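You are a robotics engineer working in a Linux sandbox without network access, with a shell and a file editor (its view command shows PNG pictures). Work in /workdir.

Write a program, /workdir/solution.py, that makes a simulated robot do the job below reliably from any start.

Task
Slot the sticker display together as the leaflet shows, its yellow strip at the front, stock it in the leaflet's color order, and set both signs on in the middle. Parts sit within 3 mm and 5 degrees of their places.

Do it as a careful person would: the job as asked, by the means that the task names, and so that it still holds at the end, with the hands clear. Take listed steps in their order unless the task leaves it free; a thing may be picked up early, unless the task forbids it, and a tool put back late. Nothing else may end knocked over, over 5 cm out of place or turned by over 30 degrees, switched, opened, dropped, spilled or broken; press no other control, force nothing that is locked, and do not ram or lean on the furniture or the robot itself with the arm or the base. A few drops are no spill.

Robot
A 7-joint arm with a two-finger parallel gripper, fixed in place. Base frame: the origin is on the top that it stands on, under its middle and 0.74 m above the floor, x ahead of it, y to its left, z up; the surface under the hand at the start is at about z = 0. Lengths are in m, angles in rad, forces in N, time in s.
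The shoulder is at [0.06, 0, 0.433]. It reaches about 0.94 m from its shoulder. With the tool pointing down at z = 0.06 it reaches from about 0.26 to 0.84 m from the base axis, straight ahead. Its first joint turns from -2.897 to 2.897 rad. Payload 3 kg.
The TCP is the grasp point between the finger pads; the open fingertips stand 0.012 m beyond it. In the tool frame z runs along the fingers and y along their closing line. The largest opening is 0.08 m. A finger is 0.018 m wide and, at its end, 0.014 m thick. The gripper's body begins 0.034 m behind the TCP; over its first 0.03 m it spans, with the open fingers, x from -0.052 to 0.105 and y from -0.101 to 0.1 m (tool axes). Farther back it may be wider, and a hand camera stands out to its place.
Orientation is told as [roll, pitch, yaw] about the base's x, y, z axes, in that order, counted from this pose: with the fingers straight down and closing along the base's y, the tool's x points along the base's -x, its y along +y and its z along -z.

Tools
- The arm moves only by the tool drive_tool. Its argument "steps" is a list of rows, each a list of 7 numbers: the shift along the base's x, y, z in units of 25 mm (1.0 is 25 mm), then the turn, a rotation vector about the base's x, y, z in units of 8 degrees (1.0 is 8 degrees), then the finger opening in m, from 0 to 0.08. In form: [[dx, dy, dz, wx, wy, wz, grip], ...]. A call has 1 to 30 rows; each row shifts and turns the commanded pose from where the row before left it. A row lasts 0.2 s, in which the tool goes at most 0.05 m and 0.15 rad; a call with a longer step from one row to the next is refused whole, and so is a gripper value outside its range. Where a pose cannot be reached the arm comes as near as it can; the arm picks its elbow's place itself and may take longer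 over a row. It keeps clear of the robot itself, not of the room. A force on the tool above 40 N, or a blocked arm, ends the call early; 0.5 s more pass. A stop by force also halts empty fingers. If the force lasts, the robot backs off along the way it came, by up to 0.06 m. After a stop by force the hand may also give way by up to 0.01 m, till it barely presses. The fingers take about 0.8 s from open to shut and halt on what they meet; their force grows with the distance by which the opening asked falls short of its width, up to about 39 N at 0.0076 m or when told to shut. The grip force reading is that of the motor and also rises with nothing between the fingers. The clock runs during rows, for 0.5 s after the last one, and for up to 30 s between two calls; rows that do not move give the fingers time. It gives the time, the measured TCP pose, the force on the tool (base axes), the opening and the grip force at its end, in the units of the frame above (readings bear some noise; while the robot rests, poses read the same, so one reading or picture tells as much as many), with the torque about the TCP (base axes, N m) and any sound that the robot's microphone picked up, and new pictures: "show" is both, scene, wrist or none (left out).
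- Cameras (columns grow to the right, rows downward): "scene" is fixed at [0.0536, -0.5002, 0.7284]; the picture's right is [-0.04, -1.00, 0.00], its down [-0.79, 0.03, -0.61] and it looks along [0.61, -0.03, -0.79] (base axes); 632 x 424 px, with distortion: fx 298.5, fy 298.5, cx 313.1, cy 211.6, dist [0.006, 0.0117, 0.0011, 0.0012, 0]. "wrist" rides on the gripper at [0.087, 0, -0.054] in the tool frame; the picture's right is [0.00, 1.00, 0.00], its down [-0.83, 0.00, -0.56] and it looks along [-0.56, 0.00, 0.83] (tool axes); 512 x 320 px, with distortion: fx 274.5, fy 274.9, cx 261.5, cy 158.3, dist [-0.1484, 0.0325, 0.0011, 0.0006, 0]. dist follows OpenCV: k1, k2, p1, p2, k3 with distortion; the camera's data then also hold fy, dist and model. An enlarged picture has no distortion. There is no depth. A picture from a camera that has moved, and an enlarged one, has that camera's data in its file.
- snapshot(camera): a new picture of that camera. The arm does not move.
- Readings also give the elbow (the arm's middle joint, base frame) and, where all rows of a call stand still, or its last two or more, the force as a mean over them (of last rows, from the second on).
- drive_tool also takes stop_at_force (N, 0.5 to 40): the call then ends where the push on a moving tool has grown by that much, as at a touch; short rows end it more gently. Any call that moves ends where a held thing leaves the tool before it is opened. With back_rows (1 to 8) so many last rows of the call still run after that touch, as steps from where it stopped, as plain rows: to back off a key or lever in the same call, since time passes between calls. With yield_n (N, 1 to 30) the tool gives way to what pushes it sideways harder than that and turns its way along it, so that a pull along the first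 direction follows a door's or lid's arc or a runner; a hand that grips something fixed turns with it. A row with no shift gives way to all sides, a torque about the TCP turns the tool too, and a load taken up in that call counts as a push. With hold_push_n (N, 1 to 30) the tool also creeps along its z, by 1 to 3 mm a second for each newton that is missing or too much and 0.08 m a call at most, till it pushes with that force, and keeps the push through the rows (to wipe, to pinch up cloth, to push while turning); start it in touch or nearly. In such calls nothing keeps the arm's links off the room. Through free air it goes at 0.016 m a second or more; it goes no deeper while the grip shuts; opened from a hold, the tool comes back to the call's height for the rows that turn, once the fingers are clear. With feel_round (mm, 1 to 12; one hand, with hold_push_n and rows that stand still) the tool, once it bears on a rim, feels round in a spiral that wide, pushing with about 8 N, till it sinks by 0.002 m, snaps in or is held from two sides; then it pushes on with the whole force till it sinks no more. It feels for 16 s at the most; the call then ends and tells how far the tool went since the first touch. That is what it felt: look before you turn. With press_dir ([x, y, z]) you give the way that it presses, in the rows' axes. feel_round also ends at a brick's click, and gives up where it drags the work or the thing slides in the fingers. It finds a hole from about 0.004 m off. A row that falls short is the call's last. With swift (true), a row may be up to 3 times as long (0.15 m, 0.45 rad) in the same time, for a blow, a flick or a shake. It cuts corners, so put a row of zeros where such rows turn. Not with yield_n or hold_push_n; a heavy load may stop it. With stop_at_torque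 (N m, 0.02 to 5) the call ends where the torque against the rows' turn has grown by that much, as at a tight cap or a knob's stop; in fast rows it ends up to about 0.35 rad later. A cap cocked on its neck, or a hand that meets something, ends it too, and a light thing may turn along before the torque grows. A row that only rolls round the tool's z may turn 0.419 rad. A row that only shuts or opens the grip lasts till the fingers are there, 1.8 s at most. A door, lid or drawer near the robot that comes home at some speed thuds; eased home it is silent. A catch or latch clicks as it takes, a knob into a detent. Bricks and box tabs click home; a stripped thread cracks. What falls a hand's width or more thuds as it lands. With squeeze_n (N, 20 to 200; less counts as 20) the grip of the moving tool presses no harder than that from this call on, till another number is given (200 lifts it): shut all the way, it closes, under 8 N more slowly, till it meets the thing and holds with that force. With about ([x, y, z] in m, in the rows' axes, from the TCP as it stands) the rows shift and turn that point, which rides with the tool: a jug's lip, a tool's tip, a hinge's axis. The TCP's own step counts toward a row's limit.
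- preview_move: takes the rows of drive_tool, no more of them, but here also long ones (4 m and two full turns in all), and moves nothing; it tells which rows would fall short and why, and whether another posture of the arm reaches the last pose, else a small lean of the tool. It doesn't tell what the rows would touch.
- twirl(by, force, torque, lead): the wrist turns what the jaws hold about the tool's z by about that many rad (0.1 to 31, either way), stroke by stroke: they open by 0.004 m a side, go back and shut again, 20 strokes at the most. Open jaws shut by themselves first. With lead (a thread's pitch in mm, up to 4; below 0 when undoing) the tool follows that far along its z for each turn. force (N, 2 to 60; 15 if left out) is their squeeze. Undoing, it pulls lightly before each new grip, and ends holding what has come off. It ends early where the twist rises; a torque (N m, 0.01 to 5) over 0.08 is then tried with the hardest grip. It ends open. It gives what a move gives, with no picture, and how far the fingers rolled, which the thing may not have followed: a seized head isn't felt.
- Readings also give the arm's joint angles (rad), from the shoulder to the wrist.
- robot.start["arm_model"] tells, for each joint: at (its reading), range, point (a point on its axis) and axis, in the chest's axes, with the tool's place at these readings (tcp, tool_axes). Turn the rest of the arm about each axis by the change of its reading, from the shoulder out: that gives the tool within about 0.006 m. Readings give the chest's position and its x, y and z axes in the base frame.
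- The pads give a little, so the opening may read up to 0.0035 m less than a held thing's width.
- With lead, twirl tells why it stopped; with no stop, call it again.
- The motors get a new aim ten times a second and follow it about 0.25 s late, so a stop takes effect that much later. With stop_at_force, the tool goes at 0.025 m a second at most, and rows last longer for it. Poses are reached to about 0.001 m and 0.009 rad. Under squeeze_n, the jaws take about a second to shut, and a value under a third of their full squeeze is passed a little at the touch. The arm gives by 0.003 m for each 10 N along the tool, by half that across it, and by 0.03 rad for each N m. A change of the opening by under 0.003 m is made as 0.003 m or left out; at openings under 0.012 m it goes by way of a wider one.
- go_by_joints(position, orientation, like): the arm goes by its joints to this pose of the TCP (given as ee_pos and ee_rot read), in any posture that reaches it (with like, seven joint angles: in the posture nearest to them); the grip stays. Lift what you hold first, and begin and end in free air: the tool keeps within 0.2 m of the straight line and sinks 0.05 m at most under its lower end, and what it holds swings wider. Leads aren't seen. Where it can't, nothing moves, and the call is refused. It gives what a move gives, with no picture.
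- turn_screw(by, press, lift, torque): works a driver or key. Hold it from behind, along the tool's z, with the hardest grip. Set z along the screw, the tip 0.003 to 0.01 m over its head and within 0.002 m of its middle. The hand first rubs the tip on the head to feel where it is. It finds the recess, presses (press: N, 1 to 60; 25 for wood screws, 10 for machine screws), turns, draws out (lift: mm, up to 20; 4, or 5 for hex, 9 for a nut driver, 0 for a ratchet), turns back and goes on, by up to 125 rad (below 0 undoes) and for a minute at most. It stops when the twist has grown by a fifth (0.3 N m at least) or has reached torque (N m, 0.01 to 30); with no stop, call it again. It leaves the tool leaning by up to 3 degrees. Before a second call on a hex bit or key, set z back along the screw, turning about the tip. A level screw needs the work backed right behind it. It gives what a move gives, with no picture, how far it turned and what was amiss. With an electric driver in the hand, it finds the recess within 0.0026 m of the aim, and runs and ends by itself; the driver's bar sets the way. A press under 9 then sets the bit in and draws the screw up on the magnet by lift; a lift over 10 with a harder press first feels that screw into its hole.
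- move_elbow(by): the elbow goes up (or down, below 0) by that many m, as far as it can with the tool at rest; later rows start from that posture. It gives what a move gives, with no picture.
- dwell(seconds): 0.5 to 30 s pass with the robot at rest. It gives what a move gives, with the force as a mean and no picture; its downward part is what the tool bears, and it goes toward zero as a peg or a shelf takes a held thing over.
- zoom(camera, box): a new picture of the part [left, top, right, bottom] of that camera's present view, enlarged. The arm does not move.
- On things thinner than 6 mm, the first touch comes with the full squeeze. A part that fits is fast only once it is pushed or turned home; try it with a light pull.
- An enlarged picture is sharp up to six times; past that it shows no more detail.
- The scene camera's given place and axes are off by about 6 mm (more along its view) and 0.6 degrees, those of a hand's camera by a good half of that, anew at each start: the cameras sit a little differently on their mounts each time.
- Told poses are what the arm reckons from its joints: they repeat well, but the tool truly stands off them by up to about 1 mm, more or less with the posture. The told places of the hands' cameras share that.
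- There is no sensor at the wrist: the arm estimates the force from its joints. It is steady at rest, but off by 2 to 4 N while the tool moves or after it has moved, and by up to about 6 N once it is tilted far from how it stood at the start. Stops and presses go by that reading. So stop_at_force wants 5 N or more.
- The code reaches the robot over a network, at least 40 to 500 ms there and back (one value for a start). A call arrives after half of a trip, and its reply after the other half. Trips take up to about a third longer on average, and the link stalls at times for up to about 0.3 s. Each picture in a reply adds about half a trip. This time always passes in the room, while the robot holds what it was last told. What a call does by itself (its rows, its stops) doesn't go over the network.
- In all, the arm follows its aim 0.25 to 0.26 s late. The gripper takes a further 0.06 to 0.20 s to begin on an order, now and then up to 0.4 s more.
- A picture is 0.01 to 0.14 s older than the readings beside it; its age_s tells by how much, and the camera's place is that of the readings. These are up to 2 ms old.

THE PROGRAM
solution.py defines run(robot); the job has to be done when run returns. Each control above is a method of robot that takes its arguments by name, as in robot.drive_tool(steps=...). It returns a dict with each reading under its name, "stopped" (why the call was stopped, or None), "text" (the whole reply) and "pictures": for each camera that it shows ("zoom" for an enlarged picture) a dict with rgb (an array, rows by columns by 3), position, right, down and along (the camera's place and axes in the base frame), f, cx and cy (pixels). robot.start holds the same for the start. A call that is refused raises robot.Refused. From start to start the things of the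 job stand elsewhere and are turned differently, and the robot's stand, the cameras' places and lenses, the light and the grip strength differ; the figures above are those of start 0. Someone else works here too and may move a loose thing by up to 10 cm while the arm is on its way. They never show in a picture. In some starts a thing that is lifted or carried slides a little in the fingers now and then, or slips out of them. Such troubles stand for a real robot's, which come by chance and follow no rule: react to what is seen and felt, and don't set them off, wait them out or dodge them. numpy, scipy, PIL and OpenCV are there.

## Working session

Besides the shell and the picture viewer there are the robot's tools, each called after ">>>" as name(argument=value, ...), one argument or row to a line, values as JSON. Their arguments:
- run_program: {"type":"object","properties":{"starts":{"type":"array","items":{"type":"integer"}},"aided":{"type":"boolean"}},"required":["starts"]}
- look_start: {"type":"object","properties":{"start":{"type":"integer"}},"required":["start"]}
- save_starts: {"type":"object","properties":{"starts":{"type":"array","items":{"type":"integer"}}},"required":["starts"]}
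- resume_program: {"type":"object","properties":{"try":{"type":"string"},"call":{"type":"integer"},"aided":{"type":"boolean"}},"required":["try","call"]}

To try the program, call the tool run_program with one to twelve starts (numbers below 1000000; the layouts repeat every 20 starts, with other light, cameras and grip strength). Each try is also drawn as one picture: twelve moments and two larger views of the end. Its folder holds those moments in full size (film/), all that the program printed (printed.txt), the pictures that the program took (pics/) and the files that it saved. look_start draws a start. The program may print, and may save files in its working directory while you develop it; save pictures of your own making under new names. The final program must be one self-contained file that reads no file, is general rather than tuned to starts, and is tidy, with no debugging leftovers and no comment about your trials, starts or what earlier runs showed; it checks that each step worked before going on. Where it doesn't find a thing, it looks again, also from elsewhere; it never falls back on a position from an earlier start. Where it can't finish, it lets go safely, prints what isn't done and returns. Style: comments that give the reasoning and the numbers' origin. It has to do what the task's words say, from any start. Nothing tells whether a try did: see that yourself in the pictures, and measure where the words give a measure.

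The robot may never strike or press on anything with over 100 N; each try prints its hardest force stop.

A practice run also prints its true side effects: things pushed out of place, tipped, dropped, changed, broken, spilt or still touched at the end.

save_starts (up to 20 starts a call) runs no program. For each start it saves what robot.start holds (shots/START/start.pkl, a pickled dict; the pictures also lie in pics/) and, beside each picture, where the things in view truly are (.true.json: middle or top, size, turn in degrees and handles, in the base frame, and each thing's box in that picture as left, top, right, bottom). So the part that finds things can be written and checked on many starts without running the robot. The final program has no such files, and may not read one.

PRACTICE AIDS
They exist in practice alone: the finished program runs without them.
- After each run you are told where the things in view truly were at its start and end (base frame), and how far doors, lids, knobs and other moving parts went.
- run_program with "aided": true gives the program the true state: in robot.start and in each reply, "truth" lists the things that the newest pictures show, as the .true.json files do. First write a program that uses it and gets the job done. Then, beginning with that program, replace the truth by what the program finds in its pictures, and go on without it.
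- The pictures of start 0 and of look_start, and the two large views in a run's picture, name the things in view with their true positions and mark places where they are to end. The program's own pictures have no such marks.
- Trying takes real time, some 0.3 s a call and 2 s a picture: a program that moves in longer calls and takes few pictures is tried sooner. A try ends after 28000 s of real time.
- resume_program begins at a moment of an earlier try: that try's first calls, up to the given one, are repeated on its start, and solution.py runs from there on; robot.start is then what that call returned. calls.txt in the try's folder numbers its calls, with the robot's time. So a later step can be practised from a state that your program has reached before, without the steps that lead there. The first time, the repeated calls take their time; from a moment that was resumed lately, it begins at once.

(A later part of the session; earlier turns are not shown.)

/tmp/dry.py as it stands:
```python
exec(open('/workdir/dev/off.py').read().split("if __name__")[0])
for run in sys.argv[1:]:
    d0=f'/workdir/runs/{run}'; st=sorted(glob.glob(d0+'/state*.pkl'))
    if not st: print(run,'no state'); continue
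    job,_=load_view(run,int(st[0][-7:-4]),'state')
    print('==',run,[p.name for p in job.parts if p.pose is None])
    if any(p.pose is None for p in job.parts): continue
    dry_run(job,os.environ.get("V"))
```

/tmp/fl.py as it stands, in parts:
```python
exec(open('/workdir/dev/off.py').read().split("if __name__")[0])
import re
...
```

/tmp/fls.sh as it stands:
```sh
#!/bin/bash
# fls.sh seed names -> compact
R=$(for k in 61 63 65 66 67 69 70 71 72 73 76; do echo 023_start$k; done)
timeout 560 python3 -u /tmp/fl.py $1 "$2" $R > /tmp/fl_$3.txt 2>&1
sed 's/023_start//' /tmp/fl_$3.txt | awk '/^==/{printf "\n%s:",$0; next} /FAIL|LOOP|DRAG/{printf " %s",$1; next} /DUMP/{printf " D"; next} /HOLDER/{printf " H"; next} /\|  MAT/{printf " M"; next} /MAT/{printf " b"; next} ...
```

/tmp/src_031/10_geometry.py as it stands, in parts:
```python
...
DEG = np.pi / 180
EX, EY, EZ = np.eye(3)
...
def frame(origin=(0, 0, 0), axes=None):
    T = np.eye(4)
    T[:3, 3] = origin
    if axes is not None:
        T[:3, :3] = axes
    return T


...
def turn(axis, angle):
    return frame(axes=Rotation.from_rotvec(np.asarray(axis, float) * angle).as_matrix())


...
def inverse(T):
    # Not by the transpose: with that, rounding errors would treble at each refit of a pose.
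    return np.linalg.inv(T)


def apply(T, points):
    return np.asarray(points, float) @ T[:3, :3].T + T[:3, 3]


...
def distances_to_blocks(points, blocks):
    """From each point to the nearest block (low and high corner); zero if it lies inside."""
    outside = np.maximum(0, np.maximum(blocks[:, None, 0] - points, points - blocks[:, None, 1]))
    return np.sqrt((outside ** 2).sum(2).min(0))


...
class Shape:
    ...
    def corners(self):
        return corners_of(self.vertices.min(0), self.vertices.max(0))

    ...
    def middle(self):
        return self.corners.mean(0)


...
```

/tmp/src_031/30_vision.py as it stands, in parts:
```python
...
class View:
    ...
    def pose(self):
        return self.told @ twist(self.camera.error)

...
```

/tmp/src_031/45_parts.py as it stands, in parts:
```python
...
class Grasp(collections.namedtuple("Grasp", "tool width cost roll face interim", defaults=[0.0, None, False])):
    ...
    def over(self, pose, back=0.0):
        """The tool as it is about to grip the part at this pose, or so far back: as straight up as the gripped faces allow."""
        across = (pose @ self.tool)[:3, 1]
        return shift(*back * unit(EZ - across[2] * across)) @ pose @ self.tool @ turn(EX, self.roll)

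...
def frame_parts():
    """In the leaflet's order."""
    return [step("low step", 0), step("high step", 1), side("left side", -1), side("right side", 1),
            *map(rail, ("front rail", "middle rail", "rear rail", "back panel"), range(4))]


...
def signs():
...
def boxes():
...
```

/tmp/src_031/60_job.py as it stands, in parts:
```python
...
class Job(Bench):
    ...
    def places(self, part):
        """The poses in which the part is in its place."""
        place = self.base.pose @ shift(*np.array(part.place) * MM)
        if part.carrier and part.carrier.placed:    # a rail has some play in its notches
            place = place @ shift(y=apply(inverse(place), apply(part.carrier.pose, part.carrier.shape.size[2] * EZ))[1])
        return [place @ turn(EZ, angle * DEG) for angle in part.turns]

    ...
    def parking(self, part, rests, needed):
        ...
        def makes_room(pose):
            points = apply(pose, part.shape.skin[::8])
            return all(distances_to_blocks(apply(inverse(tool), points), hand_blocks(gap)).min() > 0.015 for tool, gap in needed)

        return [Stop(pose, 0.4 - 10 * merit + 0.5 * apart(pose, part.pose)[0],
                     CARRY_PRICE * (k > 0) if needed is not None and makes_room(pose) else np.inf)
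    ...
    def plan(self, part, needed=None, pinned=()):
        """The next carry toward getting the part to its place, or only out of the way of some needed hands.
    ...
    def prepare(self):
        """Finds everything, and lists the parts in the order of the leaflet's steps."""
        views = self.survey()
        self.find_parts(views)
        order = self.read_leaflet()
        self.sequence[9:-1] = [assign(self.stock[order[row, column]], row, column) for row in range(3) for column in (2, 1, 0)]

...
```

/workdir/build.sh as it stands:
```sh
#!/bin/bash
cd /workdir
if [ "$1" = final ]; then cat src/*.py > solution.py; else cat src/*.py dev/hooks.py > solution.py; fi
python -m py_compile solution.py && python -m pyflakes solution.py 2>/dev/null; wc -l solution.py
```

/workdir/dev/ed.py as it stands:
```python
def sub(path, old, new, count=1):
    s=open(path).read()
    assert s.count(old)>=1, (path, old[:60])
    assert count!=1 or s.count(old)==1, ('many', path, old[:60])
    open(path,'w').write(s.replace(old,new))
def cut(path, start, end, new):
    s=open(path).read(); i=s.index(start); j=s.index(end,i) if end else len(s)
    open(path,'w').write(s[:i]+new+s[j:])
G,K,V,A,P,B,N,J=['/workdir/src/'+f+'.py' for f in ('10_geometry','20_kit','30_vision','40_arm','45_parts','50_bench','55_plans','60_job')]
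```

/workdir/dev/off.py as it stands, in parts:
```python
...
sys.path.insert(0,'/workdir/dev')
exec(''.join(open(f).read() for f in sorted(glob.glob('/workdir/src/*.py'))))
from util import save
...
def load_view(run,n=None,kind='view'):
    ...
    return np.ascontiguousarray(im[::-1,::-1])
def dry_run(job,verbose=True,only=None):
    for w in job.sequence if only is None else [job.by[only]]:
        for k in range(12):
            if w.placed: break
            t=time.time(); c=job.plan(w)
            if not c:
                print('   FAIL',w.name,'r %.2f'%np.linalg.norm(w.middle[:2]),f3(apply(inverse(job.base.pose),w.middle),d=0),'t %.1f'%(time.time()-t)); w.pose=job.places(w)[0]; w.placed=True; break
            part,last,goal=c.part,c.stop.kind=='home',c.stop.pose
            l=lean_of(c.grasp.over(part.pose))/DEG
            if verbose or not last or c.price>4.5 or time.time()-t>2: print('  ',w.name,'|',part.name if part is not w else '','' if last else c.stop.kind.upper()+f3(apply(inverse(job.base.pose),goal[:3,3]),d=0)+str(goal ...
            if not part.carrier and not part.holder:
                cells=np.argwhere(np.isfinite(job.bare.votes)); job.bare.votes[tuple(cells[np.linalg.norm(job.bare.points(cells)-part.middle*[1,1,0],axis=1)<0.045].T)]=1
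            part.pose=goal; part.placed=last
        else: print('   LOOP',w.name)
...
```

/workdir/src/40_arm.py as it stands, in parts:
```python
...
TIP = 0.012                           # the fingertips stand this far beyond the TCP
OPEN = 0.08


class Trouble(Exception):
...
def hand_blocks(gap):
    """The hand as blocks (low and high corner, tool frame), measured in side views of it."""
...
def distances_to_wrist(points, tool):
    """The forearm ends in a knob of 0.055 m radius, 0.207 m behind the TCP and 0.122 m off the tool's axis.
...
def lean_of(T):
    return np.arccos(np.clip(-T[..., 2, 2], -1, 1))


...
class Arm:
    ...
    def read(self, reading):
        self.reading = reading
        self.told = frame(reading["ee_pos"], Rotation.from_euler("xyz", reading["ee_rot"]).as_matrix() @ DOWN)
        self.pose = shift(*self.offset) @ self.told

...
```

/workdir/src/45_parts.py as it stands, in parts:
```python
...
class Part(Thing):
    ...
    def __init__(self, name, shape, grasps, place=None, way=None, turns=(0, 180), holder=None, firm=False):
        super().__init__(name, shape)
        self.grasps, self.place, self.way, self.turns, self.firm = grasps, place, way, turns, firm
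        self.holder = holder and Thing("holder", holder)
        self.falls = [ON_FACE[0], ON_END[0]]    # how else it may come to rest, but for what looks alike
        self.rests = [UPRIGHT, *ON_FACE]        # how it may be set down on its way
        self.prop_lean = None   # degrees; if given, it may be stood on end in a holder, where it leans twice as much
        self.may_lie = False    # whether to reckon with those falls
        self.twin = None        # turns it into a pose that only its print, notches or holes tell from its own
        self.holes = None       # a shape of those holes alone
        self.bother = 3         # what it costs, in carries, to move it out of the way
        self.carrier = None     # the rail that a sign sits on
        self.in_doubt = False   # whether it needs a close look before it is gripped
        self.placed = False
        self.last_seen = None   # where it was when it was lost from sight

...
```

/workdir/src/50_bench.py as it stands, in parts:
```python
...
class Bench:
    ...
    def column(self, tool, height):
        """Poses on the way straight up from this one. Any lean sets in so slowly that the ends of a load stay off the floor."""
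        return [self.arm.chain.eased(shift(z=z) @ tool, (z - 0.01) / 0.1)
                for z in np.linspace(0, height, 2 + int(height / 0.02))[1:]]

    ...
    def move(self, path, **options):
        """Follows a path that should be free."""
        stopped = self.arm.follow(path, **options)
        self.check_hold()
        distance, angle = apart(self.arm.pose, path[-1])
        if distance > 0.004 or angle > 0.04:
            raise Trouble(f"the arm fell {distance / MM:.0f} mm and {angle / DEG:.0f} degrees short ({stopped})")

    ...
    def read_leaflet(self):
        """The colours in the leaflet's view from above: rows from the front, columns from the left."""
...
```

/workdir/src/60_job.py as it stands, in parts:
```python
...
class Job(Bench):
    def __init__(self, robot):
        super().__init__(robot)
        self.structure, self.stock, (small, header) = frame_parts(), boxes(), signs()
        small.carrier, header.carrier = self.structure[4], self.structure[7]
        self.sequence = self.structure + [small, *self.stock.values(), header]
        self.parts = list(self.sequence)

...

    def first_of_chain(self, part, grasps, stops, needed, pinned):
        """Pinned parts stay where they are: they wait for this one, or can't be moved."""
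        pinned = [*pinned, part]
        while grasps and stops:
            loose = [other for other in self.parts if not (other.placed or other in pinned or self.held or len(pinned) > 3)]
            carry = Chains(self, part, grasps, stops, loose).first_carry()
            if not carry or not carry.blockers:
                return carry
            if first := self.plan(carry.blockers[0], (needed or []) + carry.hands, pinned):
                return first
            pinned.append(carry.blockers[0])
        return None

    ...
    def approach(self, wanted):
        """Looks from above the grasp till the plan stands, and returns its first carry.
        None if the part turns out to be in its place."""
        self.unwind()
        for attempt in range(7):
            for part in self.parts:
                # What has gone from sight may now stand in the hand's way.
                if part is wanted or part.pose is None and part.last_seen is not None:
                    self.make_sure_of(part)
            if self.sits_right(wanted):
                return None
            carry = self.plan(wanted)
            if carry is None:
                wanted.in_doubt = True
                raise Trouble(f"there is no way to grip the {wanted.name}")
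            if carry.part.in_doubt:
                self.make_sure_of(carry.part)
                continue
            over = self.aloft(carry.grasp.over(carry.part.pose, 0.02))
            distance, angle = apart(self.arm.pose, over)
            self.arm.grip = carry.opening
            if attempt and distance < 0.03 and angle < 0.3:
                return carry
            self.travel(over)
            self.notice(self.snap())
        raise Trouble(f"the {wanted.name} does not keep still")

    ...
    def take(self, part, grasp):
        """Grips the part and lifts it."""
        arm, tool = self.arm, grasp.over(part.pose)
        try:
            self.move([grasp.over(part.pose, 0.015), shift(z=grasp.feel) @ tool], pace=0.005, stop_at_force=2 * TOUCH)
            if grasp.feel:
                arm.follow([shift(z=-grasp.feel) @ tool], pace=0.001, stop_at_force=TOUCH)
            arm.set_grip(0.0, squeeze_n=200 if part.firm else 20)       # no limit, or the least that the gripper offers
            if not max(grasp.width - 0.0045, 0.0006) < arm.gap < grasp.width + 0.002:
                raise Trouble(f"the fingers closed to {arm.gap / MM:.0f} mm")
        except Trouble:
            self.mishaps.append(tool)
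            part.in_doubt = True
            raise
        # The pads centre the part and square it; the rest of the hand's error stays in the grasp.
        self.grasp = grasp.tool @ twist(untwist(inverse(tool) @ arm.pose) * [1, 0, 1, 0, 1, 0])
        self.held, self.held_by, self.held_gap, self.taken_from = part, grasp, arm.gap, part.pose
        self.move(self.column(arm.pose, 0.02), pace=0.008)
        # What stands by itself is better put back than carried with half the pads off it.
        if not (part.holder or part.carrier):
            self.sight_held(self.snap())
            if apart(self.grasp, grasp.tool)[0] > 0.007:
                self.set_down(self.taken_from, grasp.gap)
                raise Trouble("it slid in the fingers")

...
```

```bash
cd /workdir && (mkdir -p /tmp/old && sed 's#/workdir/src/#/tmp/src_031/#' dev/off.py > /tmp/old/off.py && sed 's#/workdir/dev/off.py#/tmp/old/off.py#' /tmp/fl.py > /tmp/old/fl.py && sed 's#/tmp/fl.py#/tmp/old/fl.py#' /tmp/fls.sh > /tmp/old/fls.sh && chmod +x /tmp/old/fls.sh) && (/tmp/old/fls.sh 1 "left side,middle rail,small sign,header sign" o > /tmp/o1.txt & /tmp/fls.sh 1 "left side,middle rail,small sign,header sign" n > /tmp/n1.txt; wait); paste <(cut -c4-200 /tmp/o1.txt) <(sed 's/.*://' /tmp/n1.txt) | sed 's/room.*: / /; s/\t/  ||  /'
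```

```text
  ||  
61 1 left side (-187 116 -15) r 0.43 dir -42  b M M .  ||   b M M .
63 1 left side (106 131 -15) r 0.54 dir -65  M b b M M .  ||   M b b M M .
65 1 left side (-198 117 -15) r 0.33 dir -52  FAIL  ||   FAIL
66 1 left side (-224 132 -15) r 0.36 dir -53  b M b b M M .  ||   b b M M M .
67 1 left side (-176 116 -15) r 0.35 dir -35  b b M b b M M .  ||   b b M b b b b M M .
69 1 left side (-176 125 -15) r 0.38 dir -18  b M M M .  ||   b M M M .
70 1 left side (-187 127 -15) r 0.38 dir 74  b M M M .  ||   b M b M M .
71 1 left side (-183 115 -14) r 0.45 dir 74  D b b b M M .  ||   D b M b b b M M .
72 1 left side (48 135 -16) r 0.49 dir 48  D b b M M .  ||   D b b M b M M .
73 1 left side (-210 129 -15) r 0.37 dir 52  b M M .  ||   b M M .
76 1 left side (-211 129 -15) r 0.37 dir 26  M M M .  ||   M b M b M M .
61 1 middle rail (-135 -65 -16) r 0.61 dir -16  H M .  ||   H M .
63 1 middle rail (-137 -15 -16) r 0.53 dir 3  M H M .  ||   M H M .
65 1 middle rail (-141 -66 -15) r 0.52 dir -34  H M .  ||   H M .
66 1 middle rail (-118 -59 -15) r 0.57 dir -7  H M .  ||   H M .
67 1 middle rail (-142 -14 -15) r 0.48 dir -29  H M .  ||   H M .
69 1 middle rail (-142 -50 -16) r 0.56 dir -13  H M .  ||   H M .
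70 1 middle rail (-137 69 -16) r 0.45 dir -15  D M H M .  ||   D M H M .
71 1 middle rail (-89 -103 -15) r 0.69 dir 77  H M .  ||   H M .
72 1 middle rail (-132 -27 -16) r 0.54 dir -27  H M .  ||   H M .
73 1 middle rail (-131 16 -16) r 0.50 dir -11  D M H M .  ||   D M H M .
76 1 middle rail (-144 -24 -16) r 0.53 dir -26  H M .  ||   H M .
61 1 small sign (69 113 -15) r 0.60 dir -8  D b .  ||   D M b .
63 1 small sign (20 152 -14) r 0.46 dir -17  D b M b b b .  ||   D D D D D D D D D D D D LOOP
65 1 small sign (132 105 -14) r 0.60 dir -55  M b .  ||   M b .
66 1 small sign (113 104 -14) r 0.56 dir 45  b b M b .  ||   b b M b .
67 1 small sign (11 148 -15) r 0.48 dir 58  b M .  ||   b D M .
69 1 small sign (14 93 -14) r 0.50 dir -89  D b b M b b .  ||   D b b M b b .
70 1 small sign (51 135 -14) r 0.50 dir 80  b b M b b .  ||   b b M b .
71 1 small sign (10 172 -14) r 0.51 dir 9  D D D D D D D D D D D D LOOP  ||   D D D D D D D D D D D D LOOP
72 1 small sign (90 115 -15) r 0.54 dir 67  D D b .  ||   D D b .
73 1 small sign (68 104 -14) r 0.53 dir -9  b M b b .  ||   b D b b M b .
76 1 small sign (153 114 -14) r 0.59 dir -46  b M b b .  ||   b M b b .
61 1 header sign (159 107 -16) r 0.67 dir -15  H M .  ||   H M .
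63 1 header sign (224 97 -15) r 0.65 dir 80  H M .  ||   M H M .
65 1 header sign (169 110 -14) r 0.63 dir 62  M H M .  ||   M H M .
66 1 header sign (177 56 -14) r 0.64 dir -12  M H M .  ||   M H M .
67 1 header sign (231 45 -15) r 0.72 dir -46  H M .  ||   H M .
69 1 header sign (180 102 -15) r 0.61 dir 16  H M .  ||   M H M .
70 1 header sign (208 78 -14) r 0.65 dir -4  H M .  ||   M H M .
71 1 header sign (-196 101 -14) r 0.46 dir 59  H M .  ||   H M .
72 1 header sign (159 37 -15) r 0.64 dir -23  H M .  ||   H M .
73 1 header sign (193 129 -15) r 0.61 dir 28  H M .  ||   M H M .
76 1 header sign (169 111 -15) r 0.60 dir -28  M H M .  ||   M H M .
```

```bash
cd /workdir && cat > /tmp/t8.py <<'E'
exec(open('/workdir/dev/off.py').read().split("if __name__")[0])
for run in open('/tmp/R20').read().split():
    st=sorted(glob.glob(f'/workdir/runs/{run}/state*.pkl'))
    out=[]
    for k in range(7):
        job,_=load_view(run,int(st[0][-7:-4]),'state')
        for w in job.sequence[:8]: w.pose=job.places(w)[0]; w.placed=True
        p=job.by['small sign']; rng=np.random.default_rng(k)
        if k:
            p.pose=frame([*rng.normal(size=2)*0.002,0])@p.pose@turn(EZ,rng.normal()*0.05); job.leaflet.pose=frame([*rng.normal(size=2)*0.002,0])@job.leaflet.pose
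        s=''
        for i in range(5):
            c=job.plan(p)
            if not c: s+='FAIL'; break
            if c.stop.kind=='home': s+='%.0f/%.0f:%.1f'%(lean_of(c.grasp.over(p.pose))/DEG,c.grasp.width*1000,c.price-3); break
            s+='M' if c.part is p else c.part.name[0]; c.part.pose=c.stop.pose
        out.append(s)
    print(run[-3:],*out,flush=True)
E
timeout 570 python3 /tmp/t8.py
```

```text
100 0/36:0.7 0/36:0.7 0/36:0.7 0/36:0.6 0/36:0.7 0/36:0.5 0/36:0.7
t81 M0/36:0.2 M0/36:0.2 M0/36:0.2 M0/36:0.2 M0/36:0.2 M0/36:0.2 M0/36:0.2
t82 M0/36:0.2 M0/36:0.2 M0/36:0.2 M0/36:0.2 M0/36:0.2 M0/36:0.2 M0/36:0.2
t83 M0/36:0.2 0/36:1.2 0/36:0.9 M0/36:0.2 M0/36:0.2 M0/36:0.2 M0/36:0.2
t84 h20/36:1.8 h20/36:1.5 h20/36:0.9 M0/36:0.2 hM0/36:0.2 h20/36:1.5 h20/36:1.3
t85 0/36:1.1 0/36:1.1 0/36:1.1 0/36:1.1 0/36:1.3 0/36:1.1 0/36:1.1
t86 h0/36:0.9 h0/36:0.8 h0/36:0.9 h0/36:0.9 h0/36:0.8 h0/36:0.9 h0/36:0.9
t87 M0/36:0.1 M0/36:0.1 M0/36:0.1 b0/36:0.6 FAIL M0/36:0.1 b0/36:1.2
t88 M0/36:0.3 M0/36:0.3 M0/36:0.3 M0/36:0.3 ogM0/36:0.2 ogM0/36:0.2 M0/36:0.3
t89 FAIL FAIL FAIL FAIL M0/36:0.2 FAIL FAIL
t90 h0/36:0.8 h0/36:0.6 h0/36:0.6 h0/36:0.6 h0/36:1.2 h0/36:0.6 h0/36:0.8
t91 h0/36:0.8 h0/36:0.5 h0/36:0.4 h0/36:0.4 h0/36:1.1 h0/36:0.6 h0/36:0.8
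t92 hM0/36:0.2 hM0/36:0.2 20/36:1.7 20/36:1.8 hM0/36:0.2 hM0/36:0.2 hM0/36:0.2
t93 0/36:1.1 0/36:1.1 0/36:1.1 0/36:1.1 0/36:1.1 0/36:1.1 0/36:0.8
t94 20/36:1.1 20/36:1.0 0/36:1.1 0/36:1.1 20/36:1.5 0/36:1.0 20/36:1.0
t95 0/36:0.4 0/36:0.4 0/36:0.4 0/36:0.4 0/36:0.4 0/36:0.4 0/36:0.6
t96 gM0/36:0.2 gM0/36:0.2 gM0/36:0.2 gM0/36:0.2 gM0/36:0.2 gM0/36:0.2 g0/36:1.0
t97 M0/36:0.2 M0/36:0.2 M0/36:0.2 M0/36:0.2 FAIL M0/36:0.2 M0/36:0.2
t98 M0/36:0.2 M0/36:0.2 M0/36:0.2 M0/36:0.2 M0/36:0.2 M0/36:0.2 M0/36:0.2
t99 M0/36:0.2 M0/36:0.2 M0/36:0.2 M0/36:0.2 M0/36:0.2 M0/36:0.2 0/36:1.3
```

```bash
cd /workdir && cat > /tmp/e.py <<'E'
exec(open('/workdir/dev/ed.py').read())
sub(J,'''    def first_of_chain(self, part, grasps, stops, needed, pinned):''','''    def next_carry(self, wanted):
        """Where the small sign stands close behind the base, the sides and the back panel would leave the hand
        little room at it, or none. So it is fetched out before the first of them goes in."""
        sign = self.small_sign
        if wanted is self.structure[2] and sign.pose is not None and not sign.handled:
            outline = self.base.shape.corners[None, [0, -1]]
            if distances_to_blocks(apply(inverse(self.base.pose), sign.middle[None]), outline) < HAND_HALF:
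                return self.plan(sign, []) or self.plan(wanted)
        return self.plan(wanted)

    def first_of_chain(self, part, grasps, stops, needed, pinned):''')
sub(J,"            carry = self.plan(wanted)\n","            carry = self.next_carry(wanted)\n")
sub(J,'''        self.structure, self.stock, (small, header) = frame_parts(), boxes(), signs()
        small.carrier, header.carrier = self.structure[4], self.structure[7]
        self.sequence = self.structure + [small, *self.stock.values(), header]
''','''        self.structure, self.stock, (self.small_sign, header) = frame_parts(), boxes(), signs()
        self.small_sign.carrier, header.carrier = self.structure[4], self.structure[7]
        self.sequence = self.structure + [self.small_sign, *self.stock.values(), header]
''')
sub(J,'''        self.move(self.column(arm.pose, 0.02), pace=0.008)
''','''        part.handled = True
        self.move(self.column(arm.pose, 0.02), pace=0.008)
''')
sub(P,'''        self.placed = False
''','''        self.handled = False
        self.placed = False
''')
sub(A,'''OPEN = 0.08
''','''OPEN = 0.08
HAND_HALF = 0.104                     # half the length of the hand's body
''')
sub('/workdir/dev/off.py','c=job.plan(w)','c=job.next_carry(w)')
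sub('/workdir/dev/off.py','part.pose=goal; part.placed=last','part.pose=goal; part.placed=last; part.handled=True')
E
python3 /tmp/e.py; cat > /tmp/c.sh <<'E'
sed 's/0.._start//' $1 | awk '/^==/{printf "\n%s:",$2; next} /FAIL|LOOP/{printf " %s(%s %s)",$1,$2,$3; next} /\|  (MAT|HOLDER|DUMP)/{printf " [%s %s]",$1,$(NF-4); next} /MAT|HOLDER|DUMP/{printf " [%s>%s %s]",$1,$4,$(NF-4); next} {printf " (%s %s)",$1,$(NF-4)}'
E
chmod +x /tmp/c.sh; cat > /tmp/d20.sh <<'E'
set -- $(cat /tmp/R20)
python3 /tmp/dry.py ${@:1:10} > /tmp/d_a.txt 2>&1 & python3 /tmp/dry.py ${@:11:10} > /tmp/d_b.txt 2>&1; wait; cat /tmp/d_a.txt /tmp/d_b.txt > /tmp/d.txt; /tmp/c.sh /tmp/d.txt
E
bash /tmp/d20.sh; echo; grep "| small" /tmp/d.txt | cut -c1-140
```

```text
100: [low>high 0.75] [left>small 0.70]
81: [left>small 1.33] (yellow 1.90) [teal 1.72] (green 1.53)
82: (high 3.26) [left>small 1.03] [left>purple 1.30] [small 1.17] (teal 1.63)
83: [low>back 0.44] [left>small 1.42] (pink 1.88)
84: [left>teal 0.41] [left>small 2.49] [red>green 0.52] [red 1.49]
85: [low>back 0.77] (high 3.41) [left>small 1.03]
86: [left>yellow 1.09] [left>small 0.69] [left>orange 0.39] [small 1.24] (teal 1.77)
87: (high 3.41) [left>blue 1.33] [left>small 1.01] [orange 2.21] [orange 2.02] [teal 1.50]
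88: [left 0.52] [left>small 0.91] [small 0.93] (teal 1.75)
89: [left>small 1.25] [orange 1.54] (teal 1.57)
90: [left>green 2.82] [left>small 1.34] [small 0.65] [teal 1.59] [teal 1.27] [teal 3.06] [pink 0.81]
91: [left>small 1.42] [red>purple 0.47] [red>header 0.82] [red>header 0.41] [red>header 0.41] [red>header 0.41] [red>header 0.41] [red>header 0.41] [red>header 0.41] [red>header 0.41] [red>header 0.41] [red>header 0.41] [red>header 0.41] LOOP(red box) (purple 1.52)
92: [left>header 0.65] [left>small 1.23] [red 1.37]
93: [left>small 0.91] [purple 2.13] [purple 3.00]
94: (high 3.51) [left>small 1.26] [red 2.46] [teal 1.67]
95: (high 3.61) [left>small 1.05] [small 1.64] [red 0.71] [teal 1.42]
96: [low>high 0.65] [left>green 0.53] [left>small 1.69] [small 0.53] (teal 1.82) (brown 3.06)
97: (high 3.01) [left>small 1.41] [small 1.27] (brown 2.47) (pink 2.26)
98: [left>small 0.54] [teal 1.53] [purple 0.34]
99: [left>small 0.56] [small 1.31] [orange 1.02] [green 0.35]
   left side | small sign MAT(158 67 -18)[0. 0. 1.] (0 0 35) w 36 lean 0 0 roll 0 price 0.70 open 46 t 0.3
   left side | small sign MAT(-152 77 -18)[0. 0. 1.] (0 0 31) w 36 lean 0 0 roll 0 price 1.33 open 43 t 0.7
   left side | small sign MAT(173 92 -18)[0. 0. 1.] (0 0 35) w 3 lean 0 0 roll 0 price 1.03 open 16 t 0.4
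   left side | small sign MAT(-143 47 -18)[0. 0. 1.] (0 0 35) w 3 lean 0 0 roll 0 price 1.42 open 13 t 0.5
   left side | small sign MAT(-352 7 -18)[0. 0. 1.] (0 0 35) w 3 lean 40 40 roll 0 price 2.49 open 19 t 1.3
   left side | small sign MAT(138 -33 -18)[0. 0. 1.] (0 0 35) w 3 lean 0 0 roll 0 price 1.03 open 17 t 0.7
   left side | small sign MAT(121 142 -17)[0. 0. 1.] (0 0 35) w 3 lean 0 0 roll 0 price 0.69 open 16 t 0.2
   left side | small sign MAT(117 137 -18)[0. 0. 1.] (0 0 31) w 36 lean 20 20 roll 0 price 1.01 open 50 t 0.4
   left side | small sign MAT(238 77 -19)[0. 0. 1.] (0 0 35) w 3 lean 0 0 roll 0 price 0.91 open 15 t 0.2
   left side | small sign MAT(198 27 -18)[0. 0. 1.] (0 0 35) w 36 lean 0 0 roll 0 price 1.25 open 43 t 0.2
   left side | small sign MAT(218 78 -17)[0. 0. 1.] (0 0 35) w 3 lean 0 0 roll 0 price 1.34 open 12 t 0.5
   left side | small sign MAT(-248 102 -18)[0. 0. 1.] (0 0 35) w 3 lean 0 0 roll 0 price 1.42 open 12 t 0.3
   left side | small sign MAT(202 87 -18)[0. 0. 1.] (0 0 35) w 3 lean 20 20 roll 0 price 1.23 open 24 t 0.2
   left side | small sign MAT(213 10 -18)[0. 0. 1.] (0 0 35) w 36 lean 0 0 roll 0 price 0.91 open 45 t 0.4
   left side | small sign MAT(-102 -113 -18)[0. 0. 1.] (0 0 31) w 36 lean 20 20 roll 0 price 1.26 open 50 t 0.8
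   left side | small sign MAT(143 22 -18)[0. 0. 1.] (0 0 31) w 36 lean 0 0 roll 0 price 1.05 open 43 t 0.6
   left side | small sign MAT(203 53 -18)[0. 0. 1.] (0 0 35) w 3 lean 20 20 roll 0 price 1.69 open 16 t 0.3
   left side | small sign MAT(198 58 -18)[0. 0. 1.] (0 0 35) w 3 lean 0 0 roll 0 price 1.41 open 14 t 1.0
   left side | small sign MAT(206 38 -18)[0. 0. 1.] (0 0 31) w 36 lean 0 0 roll 0 price 0.54 open 46 t 0.4
   left side | small sign MAT(147 87 -18)[0. 0. 1.] (0 0 35) w 3 lean 0 0 roll 0 price 0.56 open 24 t 0.2
```

```bash
cd /workdir && cat > /tmp/e.py <<'E'
exec(open('/workdir/dev/ed.py').read())
cut(J,'    def next_carry(self, wanted):','    def first_of_chain(','''    def foresee(self, part):
        """Notes whether the finished frame, and 3 mm more behind it, would leave the hand no way to this part."""
        poses = [other.pose for other in self.structure]
        for other in self.structure:
            other.pose, other.placed = frame(0.003 * self.base.pose[:3, 1]) @ self.places(other)[0], True
        part.shut_in = part.pose is not None and self.plan(part, []) is None
        for other, pose in zip(self.structure, poses):
            other.pose, other.placed = pose, False

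    def next_carry(self, wanted):
        """A sign that would be shut in is fetched out before the first side goes in."""
        sign = self.small_sign
        return wanted is self.structure[2] and sign.shut_in and sign.pose is not None and self.plan(sign, []) or self.plan(wanted)

''')
sub(J,"        part.handled = True\n","        part.shut_in = False\n")
sub(P,"        self.handled = False\n","        self.shut_in = False    # whether it must be moved before the frame is built\n")
sub(A,"HAND_HALF = 0.104                     # half the length of the hand's body\n","")
sub(J,"        order = self.read_leaflet()\n","        self.foresee(self.small_sign)\n        order = self.read_leaflet()\n")
sub(J,'''            points = apply(pose, part.shape.skin[::8])
            return all(distances_to_blocks(apply(inverse(tool), points), hand_blocks(gap)).min() > 0.015 for tool, gap in needed)
''','''            points = apply(pose, part.shape.skin[::8])
            return all(distances_to_blocks(apply(inverse(tool), points), hand_blocks(gap)).min() > 0.015
                       and distances_to_wrist(points, tool).min() > 0.01 for tool, gap in needed)
''')
sub('/workdir/dev/off.py','part.handled=True','part.shut_in=False')
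sub('/tmp/dry.py','    dry_run(job','    job.foresee(job.small_sign); dry_run(job')
E
python3 /tmp/e.py; grep -n "def next_carry" -B12 -A8 src/60_job.py | head -40; bash /tmp/d20.sh; echo; grep "| small" /tmp/d.txt | cut -c1-140
```

```text
210-        grasps = rough_grasps(part, self.floor(part.middle), self.base.pose[:3, 0])
211-        return self.first_of_chain(part, grasps, stops, needed, pinned)
212-
213-    def foresee(self, part):
214-        """Notes whether the finished frame, and 3 mm more behind it, would leave the hand no way to this part."""
215-        poses = [other.pose for other in self.structure]
216-        for other in self.structure:
217-            other.pose, other.placed = frame(0.003 * self.base.pose[:3, 1]) @ self.places(other)[0], True
218-        part.shut_in = part.pose is not None and self.plan(part, []) is None
219-        for other, pose in zip(self.structure, poses):
220-            other.pose, other.placed = pose, False
221-
222:    def next_carry(self, wanted):
223-        """A sign that would be shut in is fetched out before the first side goes in."""
224-        sign = self.small_sign
225-        return wanted is self.structure[2] and sign.shut_in and sign.pose is not None and self.plan(sign, []) or self.plan(wanted)
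226-
227-    def first_of_chain(self, part, grasps, stops, needed, pinned):
228-        """Pinned parts stay where they are: they wait for this one, or can't be moved."""
229-        pinned = [*pinned, part]
230-        while grasps and stops:

100: [low>high 0.75]
81: [small 0.99] (yellow 1.90) [teal 1.72] (green 1.53)
82: (high 3.26) [left>purple 1.30] [small>purple 0.79] [small 1.31] (teal 1.63)
83: [low>back 0.44] [small 0.94] (pink 1.88)
84: [small>header 0.53] (small 1.85) [red>green 0.19] [red 1.86]
85: [low>back 0.77] (high 3.41)
86: [left>orange 0.39] [small>header 0.50] (teal 1.77)
87: (high 3.41) [small 1.50] [orange 2.21] [orange 2.02] [teal 1.50]
88: [small 1.38] (teal 1.75)
89: [left>small 1.25] [orange 1.54] (teal 1.57)
90: [small>header 0.13] [teal 2.30] [teal 3.43] [green 0.86] [pink 0.81]
91: [small>header 1.00] [red>purple 0.33] [red 3.12] [red 2.16] [red 3.21]
92: [small>header 0.41] [small 1.59] [red 1.77]
93: [purple 2.13] [purple 3.00]
94: (high 3.51) [red 2.46] [teal 1.67]
95: (high 3.61) [red 0.71] [teal 1.42]
96: [low>high 0.65] [small>green 0.71] [small 2.11] (teal 1.82) (brown 3.06)
97: (high 3.01) [small 1.36] (brown 2.47) (pink 2.26)
98: [small 0.75] [teal 1.53] [purple 0.34]
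99: [small 0.71] [orange 1.02] [green 0.35]
   left side | small sign MAT(198 27 -18)[0. 0. 1.] (0 0 35) w 36 lean 0 0 roll 0 price 1.25 open 43 t 0.2
```

```bash
cd /workdir && grep "high step" /tmp/d.txt | cut -c1-120; echo '{"real": 1500, "scene": 0}' > dev/cfg.json && ./build.sh && cat dev/after.sh
```

```text
   low step | high step MAT(198 47 -18)[0. 0. 1.] (0 0 46) w 24 lean 10 10 roll 0 price 0.75 open 39 t 3.5
   high step |   (20 0 47) w 24 lean 19 15 roll -12 price 3.26 open 46 t 1.9
   high step |   (0 0 45) w 24 lean 20 0 roll -20 price 3.41 open 53 t 2.1
   high step |   (0 0 45) w 24 lean 20 0 roll -20 price 3.41 open 47 t 2.1
   high step |   (0 0 47) w 24 lean 19 15 roll -12 price 3.51 open 38 t 1.7
   high step |   (0 0 47) w 24 lean 19 15 roll -12 price 3.61 open 37 t 2.3
   low step | high step MAT(203 33 -18)[0. 0. 1.] (0 0 46) w 24 lean 10 10 roll 0 price 0.65 open 40 t 3.4
   high step |   (0 0 45) w 24 lean 12 0 roll -12 price 3.01 open 38 t 2.4
2537 solution.py
#!/bin/bash
# after.sh RUN lines [pattern] : log from the first loss on
grep -A400 -m1 "${3:-LOST\|DROPPED}" runs/$1/log.txt | grep -v "held merit\|last look\|unwound\|RECOVER\|  display True\|  display False share 0.[6-9]\|LOST\|slipped out\|inspect.* ok 2\| real [0-9]* cpu\|  seek.*False\|  track.*True" | sed 's/ | time_s.*//; s/ off (.*//; s/ roll 0//; s/ tilt / /' | cut -c1-150 | head -${2:-30}
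```

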